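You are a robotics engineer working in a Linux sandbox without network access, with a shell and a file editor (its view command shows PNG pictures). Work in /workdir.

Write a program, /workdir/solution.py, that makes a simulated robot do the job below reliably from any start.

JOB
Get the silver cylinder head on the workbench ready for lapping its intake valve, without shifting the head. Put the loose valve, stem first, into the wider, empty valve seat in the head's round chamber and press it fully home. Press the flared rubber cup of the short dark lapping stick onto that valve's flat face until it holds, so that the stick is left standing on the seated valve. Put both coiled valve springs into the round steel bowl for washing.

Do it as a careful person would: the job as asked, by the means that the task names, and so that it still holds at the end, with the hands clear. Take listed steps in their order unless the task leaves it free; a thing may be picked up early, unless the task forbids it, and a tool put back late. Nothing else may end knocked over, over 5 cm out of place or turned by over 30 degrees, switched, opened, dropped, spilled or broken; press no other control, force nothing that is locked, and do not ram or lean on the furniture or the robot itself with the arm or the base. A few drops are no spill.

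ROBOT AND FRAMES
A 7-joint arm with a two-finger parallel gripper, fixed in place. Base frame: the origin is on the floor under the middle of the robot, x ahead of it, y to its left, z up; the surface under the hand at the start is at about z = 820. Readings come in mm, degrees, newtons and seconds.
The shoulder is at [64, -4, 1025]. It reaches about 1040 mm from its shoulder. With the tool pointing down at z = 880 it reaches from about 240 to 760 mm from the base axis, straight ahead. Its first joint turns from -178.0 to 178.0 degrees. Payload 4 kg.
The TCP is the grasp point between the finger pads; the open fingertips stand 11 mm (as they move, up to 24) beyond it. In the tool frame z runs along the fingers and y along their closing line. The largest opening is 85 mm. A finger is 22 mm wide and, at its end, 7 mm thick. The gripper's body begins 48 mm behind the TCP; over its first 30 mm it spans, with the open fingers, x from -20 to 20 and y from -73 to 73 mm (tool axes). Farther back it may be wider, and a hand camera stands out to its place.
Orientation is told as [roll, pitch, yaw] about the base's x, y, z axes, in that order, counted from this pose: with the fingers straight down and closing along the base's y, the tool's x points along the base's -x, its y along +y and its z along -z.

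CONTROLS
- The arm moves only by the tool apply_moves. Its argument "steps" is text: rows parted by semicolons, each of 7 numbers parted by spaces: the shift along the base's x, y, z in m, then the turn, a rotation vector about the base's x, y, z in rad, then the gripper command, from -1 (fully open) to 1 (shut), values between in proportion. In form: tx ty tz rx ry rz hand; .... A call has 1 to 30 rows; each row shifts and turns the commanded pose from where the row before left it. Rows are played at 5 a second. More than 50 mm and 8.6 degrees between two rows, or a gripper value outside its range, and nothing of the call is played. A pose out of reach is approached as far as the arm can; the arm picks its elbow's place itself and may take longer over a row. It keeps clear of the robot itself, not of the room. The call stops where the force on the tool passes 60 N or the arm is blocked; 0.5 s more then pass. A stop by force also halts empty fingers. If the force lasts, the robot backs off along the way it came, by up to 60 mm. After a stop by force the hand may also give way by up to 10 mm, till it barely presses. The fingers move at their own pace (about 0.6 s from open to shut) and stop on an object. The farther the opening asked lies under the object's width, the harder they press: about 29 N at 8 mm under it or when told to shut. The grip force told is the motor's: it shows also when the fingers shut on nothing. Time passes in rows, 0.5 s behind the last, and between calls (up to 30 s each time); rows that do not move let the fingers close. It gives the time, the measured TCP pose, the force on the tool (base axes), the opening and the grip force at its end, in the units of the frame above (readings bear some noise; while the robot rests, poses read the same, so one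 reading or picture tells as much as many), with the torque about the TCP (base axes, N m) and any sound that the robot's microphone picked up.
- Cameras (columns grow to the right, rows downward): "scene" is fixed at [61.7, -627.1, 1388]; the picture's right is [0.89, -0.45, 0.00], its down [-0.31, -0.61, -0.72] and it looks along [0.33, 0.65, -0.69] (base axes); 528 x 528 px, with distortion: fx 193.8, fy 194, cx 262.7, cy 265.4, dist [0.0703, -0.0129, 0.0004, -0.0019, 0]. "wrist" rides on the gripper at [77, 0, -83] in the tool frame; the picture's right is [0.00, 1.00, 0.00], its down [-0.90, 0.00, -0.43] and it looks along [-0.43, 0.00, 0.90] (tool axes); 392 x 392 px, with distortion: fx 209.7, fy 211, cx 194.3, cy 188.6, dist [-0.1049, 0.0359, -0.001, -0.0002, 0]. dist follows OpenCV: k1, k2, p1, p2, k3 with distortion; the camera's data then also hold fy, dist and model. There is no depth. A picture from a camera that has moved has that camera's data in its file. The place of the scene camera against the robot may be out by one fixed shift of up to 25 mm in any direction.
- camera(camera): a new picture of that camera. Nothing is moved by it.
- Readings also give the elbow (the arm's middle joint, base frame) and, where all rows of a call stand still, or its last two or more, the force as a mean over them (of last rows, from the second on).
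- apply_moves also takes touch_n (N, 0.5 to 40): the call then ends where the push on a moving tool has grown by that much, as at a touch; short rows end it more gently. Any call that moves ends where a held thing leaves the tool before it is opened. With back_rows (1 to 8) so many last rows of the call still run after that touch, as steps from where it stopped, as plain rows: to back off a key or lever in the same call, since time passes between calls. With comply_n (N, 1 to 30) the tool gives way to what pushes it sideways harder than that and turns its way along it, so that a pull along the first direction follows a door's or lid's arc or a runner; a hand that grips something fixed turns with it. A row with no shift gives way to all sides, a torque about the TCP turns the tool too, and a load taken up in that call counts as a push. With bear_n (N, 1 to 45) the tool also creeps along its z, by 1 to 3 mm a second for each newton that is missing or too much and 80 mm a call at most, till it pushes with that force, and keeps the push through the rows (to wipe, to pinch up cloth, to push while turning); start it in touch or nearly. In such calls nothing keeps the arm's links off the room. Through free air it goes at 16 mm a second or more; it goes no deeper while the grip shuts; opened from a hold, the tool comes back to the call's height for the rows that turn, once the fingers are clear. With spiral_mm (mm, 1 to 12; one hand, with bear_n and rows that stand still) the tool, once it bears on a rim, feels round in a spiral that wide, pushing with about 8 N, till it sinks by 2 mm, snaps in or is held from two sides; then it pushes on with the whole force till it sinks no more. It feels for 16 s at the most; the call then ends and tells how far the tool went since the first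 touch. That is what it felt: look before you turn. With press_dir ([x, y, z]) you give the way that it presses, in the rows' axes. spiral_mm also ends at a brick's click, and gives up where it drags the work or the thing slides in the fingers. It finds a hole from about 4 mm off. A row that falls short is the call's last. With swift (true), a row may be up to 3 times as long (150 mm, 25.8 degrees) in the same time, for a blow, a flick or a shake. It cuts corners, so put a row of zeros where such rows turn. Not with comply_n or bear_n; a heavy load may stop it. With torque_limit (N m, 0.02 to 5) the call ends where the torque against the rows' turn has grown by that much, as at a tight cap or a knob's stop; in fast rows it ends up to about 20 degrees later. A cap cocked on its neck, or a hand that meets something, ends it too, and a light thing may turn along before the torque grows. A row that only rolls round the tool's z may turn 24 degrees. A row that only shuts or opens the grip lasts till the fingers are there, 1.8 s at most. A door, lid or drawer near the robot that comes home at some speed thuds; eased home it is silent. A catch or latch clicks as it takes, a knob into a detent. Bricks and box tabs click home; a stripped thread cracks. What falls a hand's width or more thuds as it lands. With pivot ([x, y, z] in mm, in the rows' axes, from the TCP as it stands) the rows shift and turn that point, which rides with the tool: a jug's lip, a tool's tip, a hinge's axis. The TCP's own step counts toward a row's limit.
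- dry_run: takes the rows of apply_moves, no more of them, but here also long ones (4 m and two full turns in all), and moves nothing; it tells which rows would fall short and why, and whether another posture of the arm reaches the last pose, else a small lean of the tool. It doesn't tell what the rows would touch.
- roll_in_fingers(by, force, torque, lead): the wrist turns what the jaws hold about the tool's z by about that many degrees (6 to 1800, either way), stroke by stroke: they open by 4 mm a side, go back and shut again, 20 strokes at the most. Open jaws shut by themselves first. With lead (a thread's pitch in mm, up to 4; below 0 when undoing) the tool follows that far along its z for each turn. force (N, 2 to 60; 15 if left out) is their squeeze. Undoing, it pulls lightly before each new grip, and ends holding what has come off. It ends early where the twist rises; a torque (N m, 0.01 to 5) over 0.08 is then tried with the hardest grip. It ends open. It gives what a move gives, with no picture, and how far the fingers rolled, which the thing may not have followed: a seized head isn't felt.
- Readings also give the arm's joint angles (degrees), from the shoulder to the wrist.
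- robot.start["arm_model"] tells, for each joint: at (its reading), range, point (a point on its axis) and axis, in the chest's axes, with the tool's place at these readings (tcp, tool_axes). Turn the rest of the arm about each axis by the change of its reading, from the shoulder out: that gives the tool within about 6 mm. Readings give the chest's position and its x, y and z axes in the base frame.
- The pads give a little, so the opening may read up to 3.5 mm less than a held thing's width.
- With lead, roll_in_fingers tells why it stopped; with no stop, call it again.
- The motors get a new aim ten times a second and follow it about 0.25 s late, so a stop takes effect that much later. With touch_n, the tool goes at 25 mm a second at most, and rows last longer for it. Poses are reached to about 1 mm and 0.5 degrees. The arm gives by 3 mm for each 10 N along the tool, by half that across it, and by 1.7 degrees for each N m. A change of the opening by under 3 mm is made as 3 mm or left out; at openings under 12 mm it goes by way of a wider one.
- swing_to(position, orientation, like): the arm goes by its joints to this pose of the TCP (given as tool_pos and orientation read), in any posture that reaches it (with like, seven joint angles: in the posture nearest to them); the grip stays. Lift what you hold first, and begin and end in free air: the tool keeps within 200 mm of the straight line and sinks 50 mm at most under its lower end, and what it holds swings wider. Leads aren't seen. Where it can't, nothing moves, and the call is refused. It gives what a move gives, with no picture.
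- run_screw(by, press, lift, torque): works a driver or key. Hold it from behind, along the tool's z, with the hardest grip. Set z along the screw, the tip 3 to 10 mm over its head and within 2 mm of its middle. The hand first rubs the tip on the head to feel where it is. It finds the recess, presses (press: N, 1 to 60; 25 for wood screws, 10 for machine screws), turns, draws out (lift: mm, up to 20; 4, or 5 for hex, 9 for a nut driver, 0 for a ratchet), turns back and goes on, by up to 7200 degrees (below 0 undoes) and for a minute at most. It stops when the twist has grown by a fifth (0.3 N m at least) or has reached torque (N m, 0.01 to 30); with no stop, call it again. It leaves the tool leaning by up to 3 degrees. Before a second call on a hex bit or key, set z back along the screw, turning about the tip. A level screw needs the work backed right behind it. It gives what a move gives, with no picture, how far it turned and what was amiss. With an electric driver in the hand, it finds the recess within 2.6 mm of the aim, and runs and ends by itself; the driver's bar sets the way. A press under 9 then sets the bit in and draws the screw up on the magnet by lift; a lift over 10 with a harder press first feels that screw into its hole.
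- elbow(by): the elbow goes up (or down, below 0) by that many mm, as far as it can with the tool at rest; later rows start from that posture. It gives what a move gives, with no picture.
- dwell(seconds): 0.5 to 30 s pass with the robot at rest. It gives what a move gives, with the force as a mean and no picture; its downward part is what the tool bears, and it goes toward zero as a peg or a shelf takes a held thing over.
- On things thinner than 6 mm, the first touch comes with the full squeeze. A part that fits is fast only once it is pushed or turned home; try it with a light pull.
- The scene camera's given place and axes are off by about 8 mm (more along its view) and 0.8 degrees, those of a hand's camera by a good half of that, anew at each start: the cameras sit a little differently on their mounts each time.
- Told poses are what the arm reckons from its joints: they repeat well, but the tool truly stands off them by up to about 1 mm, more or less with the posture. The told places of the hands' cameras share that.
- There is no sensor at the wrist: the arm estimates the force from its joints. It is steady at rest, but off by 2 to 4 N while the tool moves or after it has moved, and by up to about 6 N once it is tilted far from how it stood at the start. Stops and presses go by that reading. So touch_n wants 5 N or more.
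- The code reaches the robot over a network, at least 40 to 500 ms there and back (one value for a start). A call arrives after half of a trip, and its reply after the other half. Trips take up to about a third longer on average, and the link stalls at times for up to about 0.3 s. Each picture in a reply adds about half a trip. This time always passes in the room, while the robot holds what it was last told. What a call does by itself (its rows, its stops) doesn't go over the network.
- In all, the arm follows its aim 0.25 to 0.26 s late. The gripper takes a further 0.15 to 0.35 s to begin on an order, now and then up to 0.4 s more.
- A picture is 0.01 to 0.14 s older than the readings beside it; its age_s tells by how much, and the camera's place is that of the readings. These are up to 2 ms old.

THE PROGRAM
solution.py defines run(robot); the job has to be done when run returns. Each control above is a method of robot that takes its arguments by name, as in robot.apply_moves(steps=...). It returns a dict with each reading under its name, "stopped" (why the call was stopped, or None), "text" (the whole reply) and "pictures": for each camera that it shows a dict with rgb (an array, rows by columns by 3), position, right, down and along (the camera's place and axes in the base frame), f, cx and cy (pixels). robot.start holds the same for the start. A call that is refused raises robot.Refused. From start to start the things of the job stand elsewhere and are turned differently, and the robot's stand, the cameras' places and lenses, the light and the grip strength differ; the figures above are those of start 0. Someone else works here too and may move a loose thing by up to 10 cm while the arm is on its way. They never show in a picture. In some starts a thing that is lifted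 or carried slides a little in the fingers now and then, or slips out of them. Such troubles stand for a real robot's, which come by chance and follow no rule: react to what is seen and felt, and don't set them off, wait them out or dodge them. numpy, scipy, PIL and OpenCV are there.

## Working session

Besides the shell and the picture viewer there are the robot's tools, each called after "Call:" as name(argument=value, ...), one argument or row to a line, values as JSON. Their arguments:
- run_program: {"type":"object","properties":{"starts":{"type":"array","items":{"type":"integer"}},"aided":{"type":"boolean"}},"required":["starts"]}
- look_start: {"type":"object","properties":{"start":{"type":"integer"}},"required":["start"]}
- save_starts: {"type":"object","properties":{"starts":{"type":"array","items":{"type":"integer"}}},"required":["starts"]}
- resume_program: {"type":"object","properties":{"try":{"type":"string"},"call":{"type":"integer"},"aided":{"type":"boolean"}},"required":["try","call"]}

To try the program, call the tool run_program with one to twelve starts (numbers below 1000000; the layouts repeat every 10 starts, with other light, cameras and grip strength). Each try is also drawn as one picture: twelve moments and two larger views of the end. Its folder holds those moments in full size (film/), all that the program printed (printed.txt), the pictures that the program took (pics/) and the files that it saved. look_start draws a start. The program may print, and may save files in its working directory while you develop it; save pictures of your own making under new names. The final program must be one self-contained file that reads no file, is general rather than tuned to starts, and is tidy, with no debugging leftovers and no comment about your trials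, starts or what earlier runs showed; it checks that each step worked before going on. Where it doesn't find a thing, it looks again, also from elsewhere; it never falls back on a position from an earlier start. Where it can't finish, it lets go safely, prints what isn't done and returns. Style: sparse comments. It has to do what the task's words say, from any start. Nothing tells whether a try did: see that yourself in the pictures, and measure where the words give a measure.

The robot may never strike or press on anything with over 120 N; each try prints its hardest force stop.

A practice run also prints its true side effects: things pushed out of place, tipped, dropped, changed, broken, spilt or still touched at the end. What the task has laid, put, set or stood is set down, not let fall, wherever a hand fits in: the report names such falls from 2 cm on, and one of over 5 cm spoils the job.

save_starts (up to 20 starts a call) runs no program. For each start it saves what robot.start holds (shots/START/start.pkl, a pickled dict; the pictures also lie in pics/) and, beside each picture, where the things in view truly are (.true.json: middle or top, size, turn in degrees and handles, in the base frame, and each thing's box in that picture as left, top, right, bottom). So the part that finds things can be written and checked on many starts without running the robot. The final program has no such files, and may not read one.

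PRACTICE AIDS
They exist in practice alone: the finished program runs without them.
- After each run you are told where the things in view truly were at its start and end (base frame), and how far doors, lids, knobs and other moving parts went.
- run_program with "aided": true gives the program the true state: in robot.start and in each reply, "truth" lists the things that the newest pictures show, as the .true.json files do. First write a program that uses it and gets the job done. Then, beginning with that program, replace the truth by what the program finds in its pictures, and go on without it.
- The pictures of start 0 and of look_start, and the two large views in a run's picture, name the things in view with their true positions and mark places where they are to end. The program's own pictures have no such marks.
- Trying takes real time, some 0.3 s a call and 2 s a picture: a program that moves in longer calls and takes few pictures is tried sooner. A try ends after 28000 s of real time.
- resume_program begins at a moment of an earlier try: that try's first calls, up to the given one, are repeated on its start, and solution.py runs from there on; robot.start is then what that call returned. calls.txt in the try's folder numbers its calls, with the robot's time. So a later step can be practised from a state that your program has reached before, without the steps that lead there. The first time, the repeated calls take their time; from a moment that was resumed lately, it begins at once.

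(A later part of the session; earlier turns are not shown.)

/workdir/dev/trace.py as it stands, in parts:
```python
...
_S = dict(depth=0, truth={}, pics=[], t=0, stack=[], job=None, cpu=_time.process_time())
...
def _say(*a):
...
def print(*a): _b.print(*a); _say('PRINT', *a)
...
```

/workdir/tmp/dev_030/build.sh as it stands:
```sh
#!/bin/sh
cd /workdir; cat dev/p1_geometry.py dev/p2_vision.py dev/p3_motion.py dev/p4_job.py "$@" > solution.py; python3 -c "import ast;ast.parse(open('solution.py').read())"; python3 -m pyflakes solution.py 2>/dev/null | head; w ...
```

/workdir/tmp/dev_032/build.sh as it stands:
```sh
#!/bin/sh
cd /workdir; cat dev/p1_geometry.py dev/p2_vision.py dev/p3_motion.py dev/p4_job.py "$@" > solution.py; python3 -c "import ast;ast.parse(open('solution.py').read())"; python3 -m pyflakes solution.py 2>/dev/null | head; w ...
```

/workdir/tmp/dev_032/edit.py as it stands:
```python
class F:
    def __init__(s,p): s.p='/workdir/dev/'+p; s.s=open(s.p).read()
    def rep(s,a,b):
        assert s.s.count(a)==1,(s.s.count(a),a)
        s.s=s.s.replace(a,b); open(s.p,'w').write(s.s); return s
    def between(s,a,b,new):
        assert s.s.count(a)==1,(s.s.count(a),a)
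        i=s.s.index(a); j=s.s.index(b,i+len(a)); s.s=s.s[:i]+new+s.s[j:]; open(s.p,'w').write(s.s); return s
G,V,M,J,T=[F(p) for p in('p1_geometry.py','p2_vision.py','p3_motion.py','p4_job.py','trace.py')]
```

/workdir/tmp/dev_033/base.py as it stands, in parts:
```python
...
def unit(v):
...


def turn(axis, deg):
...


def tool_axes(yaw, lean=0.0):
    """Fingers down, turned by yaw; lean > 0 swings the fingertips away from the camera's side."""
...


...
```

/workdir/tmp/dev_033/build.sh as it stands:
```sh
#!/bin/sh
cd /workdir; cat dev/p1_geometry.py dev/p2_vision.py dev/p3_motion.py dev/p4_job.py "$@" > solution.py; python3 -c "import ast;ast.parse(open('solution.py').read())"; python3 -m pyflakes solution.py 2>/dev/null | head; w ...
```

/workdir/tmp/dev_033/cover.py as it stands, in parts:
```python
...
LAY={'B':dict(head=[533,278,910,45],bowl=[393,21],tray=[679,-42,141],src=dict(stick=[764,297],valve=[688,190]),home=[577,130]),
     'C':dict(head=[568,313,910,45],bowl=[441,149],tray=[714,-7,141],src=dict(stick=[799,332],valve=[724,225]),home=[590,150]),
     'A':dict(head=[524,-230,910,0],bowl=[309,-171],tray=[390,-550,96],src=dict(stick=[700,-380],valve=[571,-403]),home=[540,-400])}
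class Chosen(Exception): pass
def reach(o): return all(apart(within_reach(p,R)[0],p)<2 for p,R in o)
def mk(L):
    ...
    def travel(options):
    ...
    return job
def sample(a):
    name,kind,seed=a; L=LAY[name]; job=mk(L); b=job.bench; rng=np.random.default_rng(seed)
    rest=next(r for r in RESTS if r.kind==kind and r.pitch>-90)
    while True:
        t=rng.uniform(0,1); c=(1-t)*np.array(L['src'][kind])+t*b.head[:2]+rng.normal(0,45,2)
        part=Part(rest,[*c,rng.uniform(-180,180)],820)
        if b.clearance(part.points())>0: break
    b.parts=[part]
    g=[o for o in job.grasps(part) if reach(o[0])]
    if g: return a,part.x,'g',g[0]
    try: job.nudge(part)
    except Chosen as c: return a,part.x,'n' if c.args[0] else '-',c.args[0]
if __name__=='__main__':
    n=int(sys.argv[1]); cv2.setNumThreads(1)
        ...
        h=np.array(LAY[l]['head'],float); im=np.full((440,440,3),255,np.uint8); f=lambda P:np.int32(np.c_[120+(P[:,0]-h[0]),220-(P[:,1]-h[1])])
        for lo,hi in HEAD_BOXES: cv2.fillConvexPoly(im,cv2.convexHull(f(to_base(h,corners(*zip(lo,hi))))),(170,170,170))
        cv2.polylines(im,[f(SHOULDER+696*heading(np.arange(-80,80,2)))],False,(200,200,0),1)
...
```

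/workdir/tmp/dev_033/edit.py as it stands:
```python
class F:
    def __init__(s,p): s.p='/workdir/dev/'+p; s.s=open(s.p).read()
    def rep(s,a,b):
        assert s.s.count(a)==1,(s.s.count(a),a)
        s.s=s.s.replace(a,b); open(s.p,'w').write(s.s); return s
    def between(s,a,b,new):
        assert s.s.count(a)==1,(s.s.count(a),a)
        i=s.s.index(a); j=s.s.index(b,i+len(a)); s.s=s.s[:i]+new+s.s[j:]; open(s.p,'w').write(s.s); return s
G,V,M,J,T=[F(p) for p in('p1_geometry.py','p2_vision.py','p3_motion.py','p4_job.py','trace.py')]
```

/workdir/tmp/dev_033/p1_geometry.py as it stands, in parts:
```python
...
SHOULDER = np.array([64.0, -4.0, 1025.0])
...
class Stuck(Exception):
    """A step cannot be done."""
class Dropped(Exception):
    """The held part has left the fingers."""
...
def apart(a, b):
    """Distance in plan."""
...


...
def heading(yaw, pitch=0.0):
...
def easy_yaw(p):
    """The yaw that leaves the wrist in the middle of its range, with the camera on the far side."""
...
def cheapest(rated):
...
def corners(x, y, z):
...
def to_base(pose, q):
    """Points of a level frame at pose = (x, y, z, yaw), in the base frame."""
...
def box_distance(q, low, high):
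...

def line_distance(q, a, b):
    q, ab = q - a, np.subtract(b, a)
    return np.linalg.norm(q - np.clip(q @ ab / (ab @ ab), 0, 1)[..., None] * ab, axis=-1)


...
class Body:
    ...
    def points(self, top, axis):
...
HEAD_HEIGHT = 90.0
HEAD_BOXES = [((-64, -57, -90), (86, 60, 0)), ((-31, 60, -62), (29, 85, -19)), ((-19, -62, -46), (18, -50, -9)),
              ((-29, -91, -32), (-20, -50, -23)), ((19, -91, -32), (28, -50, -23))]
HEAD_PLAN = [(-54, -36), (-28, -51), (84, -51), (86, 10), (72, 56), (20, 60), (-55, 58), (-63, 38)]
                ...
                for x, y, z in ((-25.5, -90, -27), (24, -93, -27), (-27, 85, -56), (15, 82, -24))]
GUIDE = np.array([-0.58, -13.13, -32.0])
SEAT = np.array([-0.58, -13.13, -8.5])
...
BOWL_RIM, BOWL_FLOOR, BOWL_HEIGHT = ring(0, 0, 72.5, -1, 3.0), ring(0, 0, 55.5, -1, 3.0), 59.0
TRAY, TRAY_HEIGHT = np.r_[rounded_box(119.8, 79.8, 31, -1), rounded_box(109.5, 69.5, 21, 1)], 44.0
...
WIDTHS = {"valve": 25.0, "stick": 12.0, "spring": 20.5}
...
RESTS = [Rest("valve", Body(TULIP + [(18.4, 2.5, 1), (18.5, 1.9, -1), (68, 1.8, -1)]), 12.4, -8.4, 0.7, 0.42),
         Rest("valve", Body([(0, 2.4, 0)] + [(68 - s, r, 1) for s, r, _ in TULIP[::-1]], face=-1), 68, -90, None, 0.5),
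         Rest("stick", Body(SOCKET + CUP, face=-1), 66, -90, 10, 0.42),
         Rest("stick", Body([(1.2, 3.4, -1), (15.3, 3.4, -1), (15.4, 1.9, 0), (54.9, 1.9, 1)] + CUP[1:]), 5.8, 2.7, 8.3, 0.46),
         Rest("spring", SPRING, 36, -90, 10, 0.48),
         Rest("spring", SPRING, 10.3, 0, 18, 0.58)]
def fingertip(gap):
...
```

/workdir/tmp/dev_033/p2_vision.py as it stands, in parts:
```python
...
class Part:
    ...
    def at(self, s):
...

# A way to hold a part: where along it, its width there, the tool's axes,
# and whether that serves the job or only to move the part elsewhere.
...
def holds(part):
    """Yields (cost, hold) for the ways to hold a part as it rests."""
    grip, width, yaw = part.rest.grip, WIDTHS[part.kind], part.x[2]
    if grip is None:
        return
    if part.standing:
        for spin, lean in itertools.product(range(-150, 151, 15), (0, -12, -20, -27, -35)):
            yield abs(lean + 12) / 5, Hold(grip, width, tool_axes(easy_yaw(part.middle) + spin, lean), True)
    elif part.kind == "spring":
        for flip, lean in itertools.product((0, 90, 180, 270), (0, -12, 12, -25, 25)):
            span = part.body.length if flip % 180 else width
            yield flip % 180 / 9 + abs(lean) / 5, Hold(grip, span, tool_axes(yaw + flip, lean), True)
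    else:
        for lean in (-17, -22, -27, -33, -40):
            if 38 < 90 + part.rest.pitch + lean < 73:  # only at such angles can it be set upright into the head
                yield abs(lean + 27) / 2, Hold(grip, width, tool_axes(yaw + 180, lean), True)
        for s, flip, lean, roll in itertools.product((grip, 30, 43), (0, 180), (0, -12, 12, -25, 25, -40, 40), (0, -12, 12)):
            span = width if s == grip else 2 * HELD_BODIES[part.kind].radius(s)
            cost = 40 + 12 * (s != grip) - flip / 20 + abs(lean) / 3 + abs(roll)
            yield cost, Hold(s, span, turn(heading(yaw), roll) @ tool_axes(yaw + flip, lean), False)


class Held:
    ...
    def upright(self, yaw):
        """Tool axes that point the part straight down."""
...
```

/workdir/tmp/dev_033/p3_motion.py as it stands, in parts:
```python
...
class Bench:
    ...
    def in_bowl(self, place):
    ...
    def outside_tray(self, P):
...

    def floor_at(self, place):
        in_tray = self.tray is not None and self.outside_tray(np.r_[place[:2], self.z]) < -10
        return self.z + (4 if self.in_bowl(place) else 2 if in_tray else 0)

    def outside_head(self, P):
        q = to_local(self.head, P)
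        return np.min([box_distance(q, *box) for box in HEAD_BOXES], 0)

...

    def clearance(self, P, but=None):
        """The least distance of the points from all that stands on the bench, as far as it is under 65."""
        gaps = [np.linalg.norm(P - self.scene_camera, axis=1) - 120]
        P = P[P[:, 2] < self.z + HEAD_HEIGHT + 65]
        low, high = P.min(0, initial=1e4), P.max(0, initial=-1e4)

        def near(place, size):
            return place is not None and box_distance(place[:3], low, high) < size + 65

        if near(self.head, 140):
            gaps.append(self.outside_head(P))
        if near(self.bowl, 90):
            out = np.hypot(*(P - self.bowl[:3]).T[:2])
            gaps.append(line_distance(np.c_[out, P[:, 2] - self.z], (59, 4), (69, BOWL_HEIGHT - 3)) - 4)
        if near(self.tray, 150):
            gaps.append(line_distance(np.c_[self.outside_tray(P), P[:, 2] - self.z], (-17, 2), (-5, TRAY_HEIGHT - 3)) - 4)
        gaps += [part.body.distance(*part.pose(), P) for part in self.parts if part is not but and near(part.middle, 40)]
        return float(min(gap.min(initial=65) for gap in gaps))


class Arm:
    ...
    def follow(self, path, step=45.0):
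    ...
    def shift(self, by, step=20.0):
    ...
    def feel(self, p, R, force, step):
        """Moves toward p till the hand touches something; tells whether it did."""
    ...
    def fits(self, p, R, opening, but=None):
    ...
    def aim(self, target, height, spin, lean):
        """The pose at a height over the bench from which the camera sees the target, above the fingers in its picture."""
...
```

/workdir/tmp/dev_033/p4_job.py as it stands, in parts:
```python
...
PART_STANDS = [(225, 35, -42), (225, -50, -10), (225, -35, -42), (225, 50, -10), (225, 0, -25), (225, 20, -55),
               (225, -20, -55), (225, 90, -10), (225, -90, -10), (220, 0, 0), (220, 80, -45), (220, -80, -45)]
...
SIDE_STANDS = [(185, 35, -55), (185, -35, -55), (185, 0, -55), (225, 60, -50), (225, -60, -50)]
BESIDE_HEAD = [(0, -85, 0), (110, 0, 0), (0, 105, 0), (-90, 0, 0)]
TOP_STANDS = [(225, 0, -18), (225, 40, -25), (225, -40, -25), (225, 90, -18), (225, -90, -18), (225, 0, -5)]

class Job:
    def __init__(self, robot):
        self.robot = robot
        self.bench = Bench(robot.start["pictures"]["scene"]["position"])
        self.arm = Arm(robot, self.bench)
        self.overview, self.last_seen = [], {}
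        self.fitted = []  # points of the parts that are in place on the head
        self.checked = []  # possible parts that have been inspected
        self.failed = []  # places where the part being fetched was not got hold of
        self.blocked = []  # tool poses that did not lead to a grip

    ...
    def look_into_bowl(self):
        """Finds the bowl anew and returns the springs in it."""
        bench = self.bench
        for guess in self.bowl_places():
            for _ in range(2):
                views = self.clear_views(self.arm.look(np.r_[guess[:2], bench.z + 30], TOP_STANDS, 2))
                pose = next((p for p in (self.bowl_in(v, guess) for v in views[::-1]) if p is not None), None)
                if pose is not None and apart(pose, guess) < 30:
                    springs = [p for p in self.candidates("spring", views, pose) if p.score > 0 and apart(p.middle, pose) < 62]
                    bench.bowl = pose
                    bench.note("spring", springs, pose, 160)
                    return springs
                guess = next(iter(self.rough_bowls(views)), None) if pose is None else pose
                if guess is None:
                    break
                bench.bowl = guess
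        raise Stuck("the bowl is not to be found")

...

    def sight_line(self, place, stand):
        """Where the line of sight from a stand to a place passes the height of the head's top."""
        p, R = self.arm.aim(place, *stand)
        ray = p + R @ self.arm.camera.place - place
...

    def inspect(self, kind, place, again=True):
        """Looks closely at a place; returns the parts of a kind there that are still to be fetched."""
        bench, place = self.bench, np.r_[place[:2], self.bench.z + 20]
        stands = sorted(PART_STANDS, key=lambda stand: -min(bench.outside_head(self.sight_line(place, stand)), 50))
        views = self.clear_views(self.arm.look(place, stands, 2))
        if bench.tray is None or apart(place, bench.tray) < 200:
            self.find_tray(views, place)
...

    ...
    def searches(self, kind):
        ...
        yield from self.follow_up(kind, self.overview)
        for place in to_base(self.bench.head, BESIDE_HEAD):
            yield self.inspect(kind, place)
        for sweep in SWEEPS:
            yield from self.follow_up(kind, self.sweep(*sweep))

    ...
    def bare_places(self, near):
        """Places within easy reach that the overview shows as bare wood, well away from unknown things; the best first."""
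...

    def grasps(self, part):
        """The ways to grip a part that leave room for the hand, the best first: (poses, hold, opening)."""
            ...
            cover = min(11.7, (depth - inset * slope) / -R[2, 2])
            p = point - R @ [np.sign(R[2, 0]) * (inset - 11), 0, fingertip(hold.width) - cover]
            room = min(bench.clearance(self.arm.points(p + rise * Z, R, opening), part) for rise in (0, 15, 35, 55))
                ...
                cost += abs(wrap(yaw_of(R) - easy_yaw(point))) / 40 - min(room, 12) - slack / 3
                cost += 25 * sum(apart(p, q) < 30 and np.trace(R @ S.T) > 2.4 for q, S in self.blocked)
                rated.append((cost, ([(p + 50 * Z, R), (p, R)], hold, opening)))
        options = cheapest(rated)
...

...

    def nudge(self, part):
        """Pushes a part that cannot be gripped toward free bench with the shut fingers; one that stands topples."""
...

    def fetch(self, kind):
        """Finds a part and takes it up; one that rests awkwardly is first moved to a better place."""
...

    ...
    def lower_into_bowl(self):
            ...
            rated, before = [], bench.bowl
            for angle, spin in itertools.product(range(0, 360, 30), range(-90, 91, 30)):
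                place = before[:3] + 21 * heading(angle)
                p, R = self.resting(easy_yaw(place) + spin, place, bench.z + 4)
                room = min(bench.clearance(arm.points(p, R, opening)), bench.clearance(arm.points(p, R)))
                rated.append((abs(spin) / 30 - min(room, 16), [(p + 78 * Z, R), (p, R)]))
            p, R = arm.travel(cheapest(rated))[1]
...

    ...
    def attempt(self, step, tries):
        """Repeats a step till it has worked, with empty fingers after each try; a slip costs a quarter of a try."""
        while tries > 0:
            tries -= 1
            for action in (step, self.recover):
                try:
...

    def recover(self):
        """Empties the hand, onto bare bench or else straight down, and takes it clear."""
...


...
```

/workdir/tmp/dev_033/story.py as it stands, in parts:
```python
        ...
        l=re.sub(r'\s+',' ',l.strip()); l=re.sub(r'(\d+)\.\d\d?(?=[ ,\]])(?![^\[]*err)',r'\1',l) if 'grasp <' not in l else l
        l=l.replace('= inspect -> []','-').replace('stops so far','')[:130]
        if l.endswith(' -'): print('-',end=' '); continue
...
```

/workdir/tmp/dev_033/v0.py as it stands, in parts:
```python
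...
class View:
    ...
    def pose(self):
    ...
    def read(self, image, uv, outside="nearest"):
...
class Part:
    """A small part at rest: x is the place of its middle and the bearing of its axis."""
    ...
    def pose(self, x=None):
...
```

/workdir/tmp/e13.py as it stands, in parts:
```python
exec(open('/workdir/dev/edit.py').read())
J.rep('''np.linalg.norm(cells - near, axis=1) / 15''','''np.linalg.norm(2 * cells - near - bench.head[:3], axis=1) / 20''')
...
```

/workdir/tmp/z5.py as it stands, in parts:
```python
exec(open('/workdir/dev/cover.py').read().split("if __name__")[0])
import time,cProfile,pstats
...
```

```bash
cd /workdir; cat > dev/cover2.py <<'EOF'
# where a part near the tray, the bowl or the head can be gripped or nudged
import sys
src=open('/workdir/dev/cover.py').read(); exec(src[:src.index('def sample')])
def sample(a):
    name,case,seed=a; L=LAY[name]; job=mk(L); job.blocked=[]; b=job.bench; rng=np.random.default_rng(seed*7+len(case))
    kind,where,how=case.split(); rest=next(r for r in RESTS if r.kind==kind and (r.pitch==-90)==(how=='S') and r.grip)
    while True:
        if where in('in','wall','out'): c=to_base(b.tray,[rng.uniform(-150,150),rng.uniform(-110,110),0])
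        elif where=='bowl': c=b.bowl[:3]+rng.uniform(-110,110,3)
        else: c=b.head[:3]+rng.uniform(-130,130,3); 
        if where=='head' and (c-b.head[:3])[:2]@unit(np.array(L['src'].get(kind,L['bowl']))-b.head[:2])<0: continue
        part=Part(rest,[*c[:2],rng.uniform(-180,180)],b.floor_at(c)); g=b.clearance(part.points()); inside=part.floor>820
        if g>-0.5 and inside==(where in('in','wall')) and (where=='in' or g<(3 if where=='wall' else 15)): break
    b.parts=[part]
    g=[o for o in job.grasps(part) if reach(o[0])]
    if g: return a,part.x,'g',g[0]
    try: job.nudge(part)
    except Chosen as c: return a,part.x,'n' if c.args[0] else '-',c.args[0]
if __name__=='__main__':
    n=int(sys.argv[1]); cases=sys.argv[2].split(','); cv2.setNumThreads(1)
    with Pool(2) as P: res=P.map(sample,[(l,k,s) for k in cases for l in 'BA' for s in range(n)],2)
    pickle.dump(res,open('/workdir/tmp/cover2.pkl','wb'))
    for k in cases: print(k,{c:sum(x[2]==c for x in res if x[0][1]==k) for c in 'gn-'})
EOF
time OMP_NUM_THREADS=1 python3 dev/cover2.py 20 "spring in S,spring wall S,spring in L,spring wall L,spring out L,spring bowl L,valve head L,stick head L,valve bowl L"
```

```text
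spring in S {'g': 36, 'n': 0, '-': 4}
spring wall S {'g': 28, 'n': 4, '-': 8}
spring in L {'g': 32, 'n': 4, '-': 4}
spring wall L {'g': 12, 'n': 5, '-': 23}
spring out L {'g': 13, 'n': 22, '-': 5}
spring bowl L {'g': 11, 'n': 29, '-': 0}
valve head L {'g': 35, 'n': 5, '-': 0}
stick head L {'g': 25, 'n': 15, '-': 0}
valve bowl L {'g': 28, 'n': 12, '-': 0}
real	3m9.763s
user	6m12.557s
sys	0m0.307s
```

```bash
cd /workdir; python3 - <<'EOF'
exec(open('/workdir/dev/edit.py').read())
G.between("HEAD_BOXES = [","GUIDE = np","""HEAD_PLAN = np.array([(-54, -36), (-28, -51), (84, -51), (86, 10), (72, 56), (20, 60), (-55, 58), (-63, 38)])
HEAD_STUDS = [((-17, -57, -44), (16, 0, -11)), ((-27.5, -90, -29), (-23.5, 0, -25)), ((22, -93, -29), (26, 0, -25)),
              ((-29, 0, -58), (-25, 85, -54)), ((13, 0, -26), (17, 82, -22))]
HEAD_SOLIDS = [np.array([(x, y, z) for x, y in HEAD_PLAN for z in (-HEAD_HEIGHT, -2)])]
HEAD_SOLIDS += [corners(*zip(*box)) for box in HEAD_STUDS]
""")
G.rep("""def line_distance(q, a, b):""","""def prism_distance(q, plan, top):
    normals = unit(np.roll(plan, -1, 0) - plan)[:, ::-1] * [1, -1]
    sideways = (q[..., :2] @ normals.T - (plan * normals).sum(1)).max(-1)
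    return box_distance(np.stack([sideways, q[..., 2]], -1), (-np.inf, -np.inf), (0, top))


def line_distance(q, a, b):""")
M.rep("return np.min([box_distance(q, *box) for box in HEAD_BOXES], 0)",
      "return np.min([prism_distance(q, HEAD_PLAN, -2)] + [box_distance(q, *box) for box in HEAD_STUDS], 0) - 2")
M.rep("(-17, 2), (-5, TRAY_HEIGHT - 3)) - 4)","(-17, 2), (-5, TRAY_HEIGHT - 3)) - 3)")
V.between("# A way to hold a part","    else:\n        for lean in (-17",'''# A way to hold a part: where along it, its width there, the tool's axes, whether that serves the job
# or only to move the part elsewhere, and how far off the middle of the pads the part is taken.
Hold = namedtuple("Hold", "s width R serves aside", defaults=[0])


def holds(part):
    """Yields (cost, hold) for the ways to hold a part as it rests."""
    grip, width, yaw = part.rest.grip, WIDTHS[part.kind], part.x[2]
    if grip is None:
        return
    if part.standing:
        for spin, lean in itertools.product(range(-150, 151, 15), (0, -12, -20, -27, -35)):
            R = tool_axes(easy_yaw(part.middle) + spin, lean)
            yield abs(lean + 12) / 5, Hold(grip, width, R, True)
            for aside in (-6, 0, 6) if part.kind == "spring" and lean > -15 else ():
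                yield 20 + abs(aside), Hold(grip / 2, width, R, True, aside)
    elif part.kind == "spring":
        for flip, lean in itertools.product((0, 90, 180, 270), (0, -12, 12, -25, 25)):
            span, asides = (part.body.length, (0, -7, 7)) if flip % 180 else (width, (0, -7, 7, -14, 14))
            for aside in (0,) if lean else asides:
                cost = flip % 180 / 9 + abs(lean) / 5 + 1.5 * abs(aside)
                yield cost, Hold(grip, span, tool_axes(yaw + flip, lean), True, aside)
''')
J.rep("R @ [np.sign(R[2, 0]) * (inset - 11), 0, fingertip(hold.width) - cover]","R @ [np.sign(R[2, 0]) * (inset - 11) + hold.aside, 0, fingertip(hold.width) - cover]")
J.between("    def nudge(self, part):","    def fetch(self",'''    def strokes(self, part, way):
        """Yields (cost, poses) for shut fingers that push a part one way from behind, or drag it from above."""
        arm, body = self.arm, part.body
        spots = [0, 28, body.length - 16] if part.standing else [2, body.length / 2, body.length - 6]
        for s, spin, lean, roll in itertools.product(spots, range(-120, 121, 30), (0, -25, -45), (0, -25, 25)):
            point, radius = part.at(s), body.radius(s)
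            R = tool_axes(easy_yaw(point) + spin, lean) @ turn(X, roll)
            tips = corners((-11, 11), (-7.5, 7.5), (fingertip(0),)) @ R.T
            lowest = tips[tips[:, 2] < tips[:, 2].min() + 1].mean(0)
            behind = point - lowest - way * (radius + ((tips - lowest) @ way).max() + 5)
            behind[2] = max(part.floor + 2, point[2] - 10) - lowest[2]
            starts = [(s / 2 if part.standing else 20 * (radius < 4), behind, 0)]
            if roll == 0 and (s == 0 if part.standing else radius > 5):
                starts.append((25, point - lowest + 4 * way + (2 if part.standing else radius + 2) * Z, 7))
            for cost, p, sink in starts:
                over, stops = p - 60 * R[:, 2], p + np.outer(range(0, 69, 17), way)
                ahead = len(list(itertools.takewhile(lambda q: arm.fits(q, R, 0, part), stops))) - 1
                if ahead > 1 and all(arm.fits(q, R, 0) for q in [*np.linspace(p + sink * Z / 3, over, 4), over + 40 * Z]):
                    cost += abs(spin) / 20 - lean / 5 + abs(roll) / 2.5 - 5 * ahead + self.tried(p - sink * Z, R)
                    yield (cost - min(self.bench.clearance(arm.points(p, R, 0), part), 8),
                           [(over, R), (p - sink * Z, R), (stops[ahead] - sink * Z, R)])

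    def nudge(self, part):
        """Moves a part that cannot be gripped toward free bench; one that stands may topple."""
        arm, bench, rated = self.arm, self.bench, []
        if part.floor > bench.head[2]:
            raise Stuck(f"the {part.kind} lies on the head where it cannot be gripped")
        home = bench.tray[:3] if bench.in_tray(part.middle) else self.bare_places(part.middle)[0]
        for way in heading(np.arange(0, 360, 30)):
            free = [bench.clearance(part.points() + k * way, part) for k in (0, 15, 30, 45, 60)]
            strays = apart(part.middle + 60 * way, home) > max(apart(part.middle, home) - 10, 200)
            if min(free) > min(free[0], 5) - 1 and not (strays and free[0] > 30):
                gain = np.mean(free) / 1.5 + bench.clearance(part.points() + 60 * way + 50 * Z, part) / 3
                gain += 10 * way @ unit(home - part.middle)
                rated += [(cost - gain, poses) for cost, poses in self.strokes(part, way)]
        arm.opening = 0.0
        _, (start, R), (end, _) = arm.travel(cheapest(rated))
        self.blocked.append((start, R))
        touched = arm.feel(start + 12 * Z, R, 8, 5) or arm.feel(start, R, 6, 1.5)
        if arm.p[2] < start[2] + 10:
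            arm.feel(arm.p - 1.5 * touched * Z, R, 10, 1.5)
            arm.feel(arm.p + end - start, R, 12, 5)
        self.last_seen[part.kind] = part.middle + arm.p - start
        arm.shift(-50 * R[:, 2])

''')
J.rep("""                cost += 25 * sum(apart(p, q) < 30 and np.trace(R @ S.T) > 2.4 for q, S in self.blocked)
""","""                cost += self.tried(p, R)
""")
J.rep('''    def grasps(self, part):''','''    def tried(self, p, R):
        """The extra cost of a tool pose like those that have not led to a grip."""
        return 25 * sum(apart(p, q) < 30 and np.trace(R @ S.T) > 2.4 for q, S in self.blocked)

    def grasps(self, part):''')
M.between("    def floor_at(self, place):","    def outside_head",'''    def in_tray(self, place):
        return self.tray is not None and self.outside_tray(np.r_[place[:2], self.z]) < -10

    def floor_at(self, place):
        return self.z + (4 if self.in_bowl(place) else 2 if self.in_tray(place) else 0)

''')
M.rep("""    def clearance(self, P, but=None):""",'''    def nooks(self):
        """Places at the feet of the head, the bowl and the tray, which are hidden from most sides."""
        sides = [(self.head, [(0, -85, 0), (110, 0, 0), (0, 105, 0), (-90, 0, 0)]),
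                 (self.bowl, 80 * heading(np.arange(0, 360, 90))),
                 (self.tray, [(0, -85, 0), (125, 0, 0), (0, 85, 0), (-125, 0, 0), (-70, 0, 0), (70, 0, 0)])]
        return [place for pose, places in sides if pose is not None for place in to_base(pose, places)]

    def clearance(self, P, but=None):''')
J.rep("BESIDE_HEAD = [(0, -85, 0), (110, 0, 0), (0, 105, 0), (-90, 0, 0)]\n","")
J.rep("""        for place in to_base(self.bench.head, BESIDE_HEAD):
            yield self.inspect(kind, place)
""","""        for place in sorted(self.bench.nooks(), key=lambda p: apart(p, self.last_seen.get(kind, self.bench.head)))[:8]:
            yield self.inspect(kind, place)
""")
J.between("    def sight_line(self","    def inspect(self",'''    def openness(self, place, stand):
        """How well the line of sight from a stand to a place clears the head and the rims."""
        bench, (p, R) = self.bench, self.arm.aim(place, *stand)
        ray = p + R @ self.arm.camera.place - place
        line = place + np.outer(bench.z - place[2] + np.array([TRAY_HEIGHT, BOWL_HEIGHT, HEAD_HEIGHT]), ray / ray[2])
        return min(bench.outside_head(line[2]), 50) + 2 * min(bench.clearance(line[:2]), 20)

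    def varied(self, stands):
        """The stands, beginning with other ones after each setback."""
        first = 2 * self.setbacks % 6
        return stands[first:] + stands[:first]

''')
J.rep("""        stands = sorted(PART_STANDS, key=lambda stand: -min(bench.outside_head(self.sight_line(place, stand)), 50))
""","""        stands = self.varied(sorted(PART_STANDS, key=lambda stand: -self.openness(place, stand)))
""")
J.rep("bench.z + 30], TOP_STANDS, 2))","bench.z + 30], self.varied(TOP_STANDS), 2))")
J.rep("""        self.overview, self.last_seen = [], {}
""","""        self.overview, self.last_seen, self.setbacks = [], {}, 0
""")
J.between("        while tries > 0:","    def recover",'''        self.setbacks = slips = 0
        while self.setbacks + slips / 4 < tries:
            self.setbacks += 1
            for action in (step, self.recover):
                try:
                    if action():
                        return True
                except (Stuck, Dropped, self.robot.Refused) as trouble:
                    print(f"{action.__name__}: {trouble}")
                    if isinstance(trouble, Dropped):
                        self.last_seen[trouble.kind] = self.arm.p
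                        self.setbacks, slips = self.setbacks - 1, slips + 1
        return False

''')
J.rep("""            self.setbacks += 1
            for action""","""            for action""").rep("""slips + 1
        return False""","""slips + 1
            self.setbacks += 1
        return False""")
J.rep("""            for angle, spin in itertools.product(range(0, 360, 30), range(-90, 91, 30)):
                place = before[:3] + 21 * heading(angle)""","""            for out, angle, spin in itertools.product((21, 33), range(0, 360, 30), range(-90, 91, 30)):
                place = before[:3] + out * heading(angle)""")
J.rep("rated.append((abs(spin) / 30 - min(room, 16), [","rated.append((out / 4 + abs(spin) / 30 - min(room, 16), [")
EOF
sed -i 's/for lo,hi in HEAD_BOXES: cv2.fillConvexPoly(im,cv2.convexHull(f(to_base(h,corners(\*zip(lo,hi)))))/for S in HEAD_SOLIDS: cv2.fillConvexPoly(im,cv2.convexHull(f(to_base(h,S)))/' dev/cover.py
dev/build.sh; time OMP_NUM_THREADS=1 python3 dev/cover2.py 20 "spring in S,spring wall S,spring in L,spring wall L,spring out L,spring bowl L,valve head L,stick head L,valve bowl L"
```

```text
1525 solution.py
spring in S {'g': 38, 'n': 2, '-': 0}
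spring wall S {'g': 38, 'n': 2, '-': 0}
spring in L {'g': 39, 'n': 1, '-': 0}
spring wall L {'g': 22, 'n': 18, '-': 0}
spring out L {'g': 18, 'n': 22, '-': 0}
spring bowl L {'g': 17, 'n': 23, '-': 0}
valve head L {'g': 28, 'n': 10, '-': 2}
stick head L {'g': 26, 'n': 14, '-': 0}
valve bowl L {'g': 28, 'n': 12, '-': 0}
real	6m51.168s
user	13m24.742s
sys	0m0.437s
```

```bash
cd /workdir; cat > dev/traydrop.py <<'EOF'


# ======== development: springs left at the tray's walls or beside the bowl on purpose, to practise the recovery
_S['limit'] = 130
_lb = Job.lower_into_bowl
def _lb2(self):
    arm, b = self.arm, self.bench
    if 'rng' not in _S: _S['rng'] = np.random.default_rng(int(self.robot.start['pictures']['wrist']['rgb'].astype(np.int64).sum()) + 1); _S['todo'] = ['in', 'in', None, 'in', 'out']
    rng = _S['rng']; where = _S['todo'].pop(0) if _S['todo'] else None
    if not where: return _lb(self)
    opts = []
    for _ in range(20000):
        c = to_base(b.tray, [rng.uniform(-150, 150), rng.uniform(-110, 110), 0]) if where == 'in' or rng.uniform() < 0.5 else b.bowl[:3] + rng.uniform(-110, 110, 3); c[2] = b.z + 10
        if (b.floor_at(c) == b.z + 2) != (where == 'in') or b.in_bowl(c) or not 12 < b.clearance(c[None]) < 24 or apart(c, SHOULDER) < 300: continue
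        R = tool_axes(easy_yaw(c) + rng.uniform(-110, 110), rng.uniform(-50, -15)); top, axis = arm.held.pose()
        if (R @ axis)[2] < -0.8: continue
        for h in range(6, 50, 6):
            p = c - R @ (top + 18 * axis); p[2] += b.z + h - arm.points(p, R)[:, 2].min()
            if all(b.clearance(arm.points(p + k * Z, R, g)) > 3 for k in (0, 20, 40, 60) for g in (None, 46)): opts.append([(p + 50 * Z, R), (p, R)]); break
        if len(opts) > 7: break
    else:
        if not opts:
            c = to_base(b.tray, [rng.choice([-1, 1]) * 85, rng.uniform(-45, 45), 0]); R = arm.held.upright(easy_yaw(c)) if abs(arm.held.x[4]) < 45 else arm.R
            opts = [[(c + 75 * Z, R)] * 2, [(c + 75 * Z, tool_axes(easy_yaw(c), -20))] * 2]
    arm.follow(arm.travel(opts)[1:], 10); arm.held = None; arm.grip(46); _say('FORCED DROP', where, arm.p); arm.shift(80 * Z)
    raise Dropped('spring')
Job.lower_into_bowl = _lb2
Job.seat_valve = Job.stand_stick = lambda self: True
EOF
dev/build.sh dev/trace.py dev/traydrop.py
```

```text
1656 solution.py
```

Call:
run_program(
  starts=[280,281,283,284,287,289],
  aided=true,
)

```text
start 280: the program ran to its end; ended at 698 s after 350 calls; force stops 0; side effects: none; picture: runs/035_start280/film.png
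truly, at the start (base frame, mm): intake valve middle [571.0, -403.0, 827.0], turned 105.0 degrees; valve spring middle [390.0, -620.0, 840.0], turned 90.0 degrees; steel wash bowl middle [309.0, -171.0, 850.0], turned -26.0 degrees; valve spring middle [378.0, -585.0, 840.0], turned 130.0 degrees; exhaust valve middle [523.0, -218.0, 867.0], turned -180.0 degrees; oil can middle [280.0, 50.0, 913.0], turned -110.0 degrees; cylinder head middle [534.0, -235.0, 865.0], turned 180.0 degrees; wire brush middle [492.0, 9.0, 828.0], turned 70.0 degrees
truly, at the end (base frame, mm): intake valve middle [571.0, -403.0, 827.0], turned 105.0 degrees; valve spring middle [299.0, -189.0, 834.0], turned 52.0 degrees; steel wash bowl middle [309.0, -171.0, 850.0], turned -26.0 degrees; valve spring middle [328.0, -182.0, 834.0], turned -124.0 degrees; oil can middle [280.0, 50.0, 913.0], turned -110.0 degrees; exhaust valve middle [523.0, -218.0, 867.0], turned -180.0 degrees; cylinder head middle [534.0, -235.0, 865.0], turned 180.0 degrees; wire brush middle [492.0, 9.0, 828.0], turned 70.0 degrees; spring retainer middle [388.0, -500.0, 826.0], turned 90.0 degrees; valve paste tube middle [620.0, -81.0, 829.0], turned 115.0 degrees; spring retainer middle [418.0, -530.0, 826.0], turned 90.0 degrees
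wash_springs: the spring slipped out of the fingers
wash_springs: the spring slipped out of the fingers
wash_springs: the spring slipped out of the fingers
wash_springs: the spring slipped out of the fingers
All done.
cpu 82 pics 58 elbow 1083.0 roll 164.9

start 281: the program ran to its end; ended at 493 s after 291 calls; force stops 0; side effects: none; picture: runs/035_start281/film.png
truly, at the start (base frame, mm): intake valve middle [688.0, 190.0, 827.0], turned 150.0 degrees; valve spring middle [714.0, -92.0, 840.0], turned 135.0 degrees; steel wash bowl middle [393.0, 21.0, 850.0], turned 74.0 degrees; valve spring middle [681.0, -76.0, 840.0], turned 175.0 degrees; spring retainer middle [629.0, -7.0, 826.0], turned 135.0 degrees; steel valve tray middle [679.0, -42.0, 842.0], turned 141.0 degrees
truly, at the end (base frame, mm): intake valve middle [688.0, 190.0, 827.0], turned 150.0 degrees; valve spring middle [415.0, 22.0, 834.0], turned 4.0 degrees; steel wash bowl middle [393.0, 21.0, 850.0], turned 74.0 degrees; valve spring middle [373.0, 22.0, 834.0], turned 95.0 degrees; spring retainer middle [632.0, -1.0, 826.0], turned 131.0 degrees; oil can middle [163.0, 304.0, 913.0], turned -65.0 degrees; steel valve tray middle [676.0, -39.0, 842.0], turned 142.0 degrees; spring retainer middle [669.0, -5.0, 826.0], turned 136.0 degrees; cylinder head middle [544.0, 282.0, 865.0], turned -135.0 degrees
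wash_springs: the spring slipped out of the fingers
wash_springs: the spring slipped out of the fingers
wash_springs: the spring slipped out of the fingers
wash_springs: the spring slipped out of the fingers
All done.
cpu 63 pics 49 elbow 1165.2 roll 165.0

start 283: the program ran to its end; ended at 1272 s after 626 calls; force stops 0; side effects: spring retainer was pushed out of place; valve spring was let fall 4 cm into its place; picture: runs/035_start283/film.png
truly, at the start (base frame, mm): intake valve middle [724.0, 225.0, 827.0], turned 150.0 degrees; valve spring middle [750.0, -57.0, 840.0], turned 135.0 degrees; steel wash bowl middle [441.0, 149.0, 850.0], turned -130.0 degrees; valve spring middle [716.0, -40.0, 840.0], turned 175.0 degrees
truly, at the end (base frame, mm): intake valve middle [724.0, 225.0, 827.0], turned 150.0 degrees; valve spring middle [785.0, -105.0, 830.0], turned -59.0 degrees; steel wash bowl middle [441.0, 149.0, 850.0], turned -130.0 degrees; valve spring middle [459.0, 161.0, 834.0], turned -68.0 degrees
wash_springs: the spring slipped out of the fingers
wash_springs: the spring slipped out of the fingers
wash_springs: the spring slipped out of the fingers
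wash_springs: the spring slipped out of the fingers
GAVE UP (picture limit)
cpu 197 pics 131 elbow 1172.1 roll 173.6

start 284: the program ran to its end; ended at 586 s after 308 calls; force stops 0; side effects: none; picture: runs/035_start284/film.png
truly, at the start (base frame, mm): intake valve middle [571.0, -353.0, 827.0], turned 105.0 degrees; valve spring middle [390.0, -570.0, 840.0], turned 90.0 degrees; steel wash bowl middle [318.0, -165.0, 850.0], turned 111.0 degrees; valve spring middle [378.0, -535.0, 840.0], turned 130.0 degrees; exhaust valve middle [523.0, -168.0, 867.0], turned -180.0 degrees; cylinder head middle [534.0, -185.0, 865.0], turned 180.0 degrees; spring retainer middle [390.0, -450.0, 826.0], turned 90.0 degrees; spring retainer middle [420.0, -480.0, 826.0], turned 90.0 degrees; steel valve tray middle [400.0, -510.0, 842.0], turned 96.0 degrees; oil can middle [280.0, 100.0, 913.0], turned -110.0 degrees
truly, at the end (base frame, mm): intake valve middle [571.0, -353.0, 827.0], turned 105.0 degrees; valve spring middle [301.0, -155.0, 834.0], turned 57.0 degrees; steel wash bowl middle [318.0, -165.0, 850.0], turned 111.0 degrees; valve spring middle [339.0, -166.0, 834.0], turned 0.0 degrees; oil can middle [280.0, 100.0, 913.0], turned -110.0 degrees; exhaust valve middle [523.0, -168.0, 867.0], turned -180.0 degrees; cylinder head middle [534.0, -185.0, 865.0], turned 180.0 degrees; spring retainer middle [387.0, -445.0, 826.0], turned 80.0 degrees; wire brush middle [492.0, 59.0, 828.0], turned 70.0 degrees; spring retainer middle [418.0, -476.0, 826.0], turned 90.0 degrees; steel valve tray middle [397.0, -506.0, 842.0], turned 96.0 degrees; valve paste tube middle [620.0, -31.0, 829.0], turned 115.0 degrees
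wash_springs: the spring slipped out of the fingers
wash_springs: the spring slipped out of the fingers
wash_springs: the spring slipped out of the fingers
wash_springs: the spring slipped out of the fingers
All done.
cpu 70 pics 51 elbow 1084.9 roll 167.3

start 287: the program ran to its end; ended at 1399 s after 659 calls; force stops 0; side effects: none; picture: runs/035_start287/film.png
truly, at the start (base frame, mm): intake valve middle [571.0, -403.0, 827.0], turned 105.0 degrees; valve spring middle [390.0, -620.0, 840.0], turned 90.0 degrees; steel wash bowl middle [284.0, -297.0, 850.0], turned 35.0 degrees; valve spring middle [378.0, -585.0, 840.0], turned 130.0 degrees; exhaust valve middle [523.0, -217.0, 867.0], turned -180.0 degrees; cylinder head middle [534.0, -235.0, 865.0], turned -180.0 degrees; spring retainer middle [390.0, -500.0, 826.0], turned 90.0 degrees; spring retainer middle [420.0, -530.0, 826.0], turned 90.0 degrees; oil can middle [280.0, 50.0, 913.0], turned -110.0 degrees; steel valve tray middle [400.0, -560.0, 842.0], turned 96.0 degrees
truly, at the end (base frame, mm): intake valve middle [571.0, -403.0, 827.0], turned 105.0 degrees; valve spring middle [294.0, -314.0, 834.0], turned -143.0 degrees; steel wash bowl middle [284.0, -297.0, 850.0], turned 35.0 degrees; valve spring middle [294.0, -314.0, 854.0], turned -53.0 degrees; spring retainer middle [381.0, -498.0, 826.0], turned 94.0 degrees; steel valve tray middle [397.0, -559.0, 842.0], turned 98.0 degrees; spring retainer middle [417.0, -527.0, 826.0], turned 91.0 degrees; exhaust valve middle [523.0, -217.0, 867.0], turned -180.0 degrees; torch middle [270.0, -770.0, 842.0], turned 105.0 degrees; cylinder head middle [534.0, -235.0, 865.0], turned -180.0 degrees
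wash_springs: the spring slipped out of the fingers
wash_springs: the spring slipped out of the fingers
wash_springs: the spring slipped out of the fingers
wash_springs: the spring slipped out of the fingers
GAVE UP (picture limit)
cpu 196 pics 131 elbow 1060.9 roll 169.2

start 289: the program ran to its end; ended at 525 s after 292 calls; force stops 0; side effects: none; picture: runs/035_start289/film.png
truly, at the start (base frame, mm): intake valve middle [688.0, 190.0, 827.0], turned 150.0 degrees; valve spring middle [714.0, -92.0, 840.0], turned 135.0 degrees; steel wash bowl middle [298.0, 114.0, 850.0], turned -72.0 degrees; valve spring middle [681.0, -76.0, 840.0], turned 175.0 degrees; spring retainer middle [629.0, -7.0, 826.0], turned 135.0 degrees; steel valve tray middle [679.0, -42.0, 842.0], turned 141.0 degrees; spring retainer middle [672.0, -7.0, 826.0], turned 135.0 degrees; torch middle [735.0, -283.0, 842.0], turned 150.0 degrees
truly, at the end (base frame, mm): intake valve middle [688.0, 190.0, 827.0], turned 150.0 degrees; intake valve guide top [542.0, 268.0, 834.0], turned -135.0 degrees; valve spring middle [315.0, 125.0, 842.0], turned 49.0 degrees; steel wash bowl middle [298.0, 114.0, 850.0], turned -72.0 degrees; valve spring middle [279.0, 103.0, 834.0], turned -63.0 degrees; oil can middle [163.0, 304.0, 913.0], turned -65.0 degrees; cylinder head middle [544.0, 282.0, 865.0], turned -135.0 degrees; spring retainer middle [630.0, -8.0, 826.0], turned 135.0 degrees; wire brush middle [341.0, 424.0, 828.0], turned 115.0 degrees
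wash_springs: the spring slipped out of the fingers
wash_springs: the spring slipped out of the fingers
wash_springs: the spring slipped out of the fingers
wash_springs: the spring slipped out of the fingers
All done.
cpu 67 pics 50 elbow 1114.0 roll 166.6
```

```bash
cd /workdir; for s in 283 287 280; do echo == $s; grep -E "FORCED|  grasp <|  nudge|HOLD|grasp -> False|= inspect -> \[\]|!!|= look_into_bowl|set_down" runs/035_start$s/trace.txt | sed -E 's/ +/ /g; s/= inspect -> \[\]/-/; s/spring\///g' | awk '{k=$0; sub(/^ ?[0-9.]+ /,"",k); if(k!=p) print substr($0,1,150); p=k}' | head -34; done
```

```text
== 283
 96.0 = look_into_bowl -> []
 121.2 grasp <S [716.6 -40.3 840.1 0. ] 0.47 err[ 0.6 -0.3 0.1]>
 161.0 HOLD s 10 True roll 0.00
 174.4 FORCED DROP in [624.2 -7.9 885.8]
 193.5 = look_into_bowl -> []
 226.1 grasp <S [748.3 -55.6 840.1 0. ] 0.44 err[0.3 0.4 0.1]>
 256.1 HOLD s 10 True roll 0.00
 269.9 FORCED DROP in [693.7 -28.1 860.6]
 290.0 = look_into_bowl -> []
 303.8 grasp <L0 [657.6 5.9 832.4 124.1] 0.29 err[0.6 0.9 0.4]>
 321.5 HOLD s 18 True roll 0.00
 331.5 set_down [455.63 159.39 852.3 ] R(-157,-11.9) 30.90
 352.5 = look_into_bowl -> [<L0 [458.7 161. 834.4 22.8] 0.21 err[-0.3 0. 0.4]>]
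 366.7 grasp <L0 [701.4 -25.6 832.4 73.7] 0.27 err[0.4 0.4 0.4]>
 408.4 HOLD s 18 True roll 0.00
 420.9 FORCED DROP in [747.4 6.9 856.8]
 438.7 = look_into_bowl -> [<L0 [458.6 161. 834.4 22.7] 0.19 err[-0.4 0. 0.4]>]
 453.3 grasp <L0 [752.4 9.3 832.4 38.8] 0.17 err[-0.6 0.3 0.4]>
 474.2 HOLD s 18 True roll 0.00
 485.6 FORCED DROP out [ 797.9 -109.3 896.9]
 504.4 = look_into_bowl -> [<L0 [458.5 161.1 834.4 22.7] 0.20 err[-0.5 0.1 0.4]>]
 517.7 -
 712.5 grasp <S [671.8 36.3 840.1 0. ] 0.03 err[-113.2 141.3 10.1]>
 746.6 = grasp -> False
 761.3 -
 885.6 grasp <S [671.1 36.2 840.1 0. ] 0.03 err[-113.9 141.2 10.1]>
 917.1 = grasp -> False
 930.8 -
== 287
 99.2 = look_into_bowl -> []
 123.9 grasp <S [ 390.6 -620.3 839.8 0. ] 0.47 err[ 0.6 -0.3 -0.2]>
 165.6 HOLD s 10 True roll 0.00
 180.7 FORCED DROP in [ 430.7 -505.6 877.4]
 201.1 = look_into_bowl -> []
 232.4 grasp <S [ 378.7 -585.1 839.8 0. ] 0.49 err[ 0.7 -0.1 -0.2]>
 260.7 HOLD s 10 True roll 0.00
 274.2 FORCED DROP in [ 353.3 -469.6 879.2]
 294.4 = look_into_bowl -> []
 323.9 grasp <L0 [ 421.2 -507.7 832.1 36.3] 0.18 err[ 1.2 -0.7 0.1]>
 349.6 HOLD s 18 True roll 0.00
 359.7 set_down [ 294.96 -315.15 854.5 ] R(127,0.3) 31.00
 382.0 = look_into_bowl -> [<L0 [ 294.8 -314.6 834.1 126.7] 0.25 err[-0.2 0.4 0.1]>]
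 396.2 grasp <S [ 355.7 -487.4 839.8 0. ] 0.03 err[ 3.7 -6.4 -2.2]>
 442.6 = grasp -> False
 455.5 grasp <L0 [ 353.7 -487.9 832.1 88. ] 0.07 err[ 0.7 -0.9 0.1]>
 465.3 nudge <L0 [ 353.7 -487.9 832.1 88. ] 0.07 err[ 0.7 -0.9 0.1]>
 509.4 grasp <L0 [ 368.5 -491.2 832.1 67.6] 0.20 err[ 0.5 -0.2 0.1]>
 536.5 HOLD s 18 True roll 0.00
 548.0 FORCED DROP in [ 370.6 -482.2 884.7]
 568.9 = look_into_bowl -> [<L0 [ 294.8 -315.1 834.1 126.8] 0.26 err[-0.2 -0.1 0.1]>]
 582.9 grasp <L0 [ 379.2 -479.8 832.1 5.8] 0.14 err[ 0.2 -0.8 0.1]>
 611.7 HOLD s 18 True roll 0.00
 638.2 FORCED DROP out [ 493.4 -622.3 890.8]
 657.3 = look_into_bowl -> [<L0 [ 294.9 -314.9 834.1 126.5] 0.26 err[-0.1 0.1 0.1]>]
 671.3 grasp <S [ 505.1 -639.7 837.8 0. ] 0.04 err[ 0.1 0.3 -0.2]>
 679.8 nudge <S [ 505.1 -639.7 837.8 0. ] 0.04 err[ 0.1 0.3 -0.2]>
 720.7 grasp <L0 [ 537.3 -592.8 830.1 54.7] 0.26 err[0.3 0.2 0.1]>
 752.6 HOLD s 18 True roll 0.00
 762.2 set_down [ 292.89 -312.46 848.89] R(127,-12.1) 47.00
 780.7 = look_into_bowl -> [<L0 [ 294.6 -314.3 834.1 126.7] 0.03 err[ 0.6 -0.3 0.1]>]
 796.1 -
1157.1 grasp <S [ 701.1 -378.5 837.8 0. ] 0.01 err[407.1 -64.5 3.8]>
1167.2 = grasp -> False
== 280
 87.0 = look_into_bowl -> []
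 109.5 grasp <S [ 390. -620. 840.1 0. ] 0.44 err[0. 0. 0.1]>
 129.2 HOLD s 10 True roll 0.00
 141.4 FORCED DROP in [ 362.4 -583. 890.1]
 163.2 = look_into_bowl -> []
 176.9 grasp <S [ 378.5 -583.8 840.1 0. ] 0.38 err[-0.5 0.2 0.1]>
 206.8 HOLD s 10 True roll 0.00
 218.5 FORCED DROP in [ 388. -640.5 891.7]
 238.8 = look_into_bowl -> []
 252.5 grasp <L0 [ 379.4 -622.3 832.4 -3.3] 0.24 err[0.4 1.7 0.4]>
 288.1 HOLD s 18 True roll 0.00
 296.9 set_down [ 326.71 -181.05 849.4 ] R(146,-0.1) 30.90
 317.1 = look_into_bowl -> [<L0 [ 326.6 -181.4 834.4 146.8] 0.14 err[-1.4 0.6 0.4]>]
 330.8 grasp <L0 [ 355.5 -578.5 832.4 102.6] 0.07 err[-0.5 0.5 0.4]>
 369.6 HOLD s 18 True roll 0.00
 383.2 FORCED DROP in [ 358.5 -570.9 892.1]
 401.1 = look_into_bowl -> [<L0 [ 326.6 -181.6 834.4 146.2] 0.15 err[-1.4 0.4 0.4]>]
 414.4 -
 484.7 grasp <L0 [ 364.8 -615.4 832.4 5. ] 0.95 err[-1.2 0.6 0.4]>
 504.7 HOLD s 18 True roll 0.00
 517.5 FORCED DROP out [ 496.7 -587.2 893. ]
 535.1 = look_into_bowl -> [<L0 [ 327.2 -180.9 834.4 145.7] 0.15 err[-0.8 1.1 0.4]>]
 547.0 grasp <L0 [ 510.2 -608.9 830.4 112.6] 0.26 err[-0.8 1.1 0.4]>
 553.9 nudge <L0 [ 510.2 -608.9 830.4 112.6] 0.26 err[-0.8 1.1 0.4]>
 593.2 grasp <L0 [ 510.4 -567.4 830.4 121.6] 0.28 err[-0.6 1.6 0.4]>
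 601.8 nudge <L0 [ 510.4 -567.4 830.4 121.6] 0.28 err[-0.6 1.6 0.4]>
 641.8 grasp <L0 [ 510.4 -530.9 830.4 130.8] 0.28 err[-0.6 1.1 0.4]>
 666.7 HOLD s 18 True roll 0.00
 676.5 set_down [ 302.18 -183.51 850.66] R(52,-25.0) 47.10
 697.4 = look_into_bowl -> [<L0 [ 298.1 -189.2 834.4 141.2] 0.13 err[-0.9 -0.2 0.4]>, <L0 [ 326.8 -181.3 834.4 145.2] 0.11 err[-1.2 0.7 0.4]>]
```

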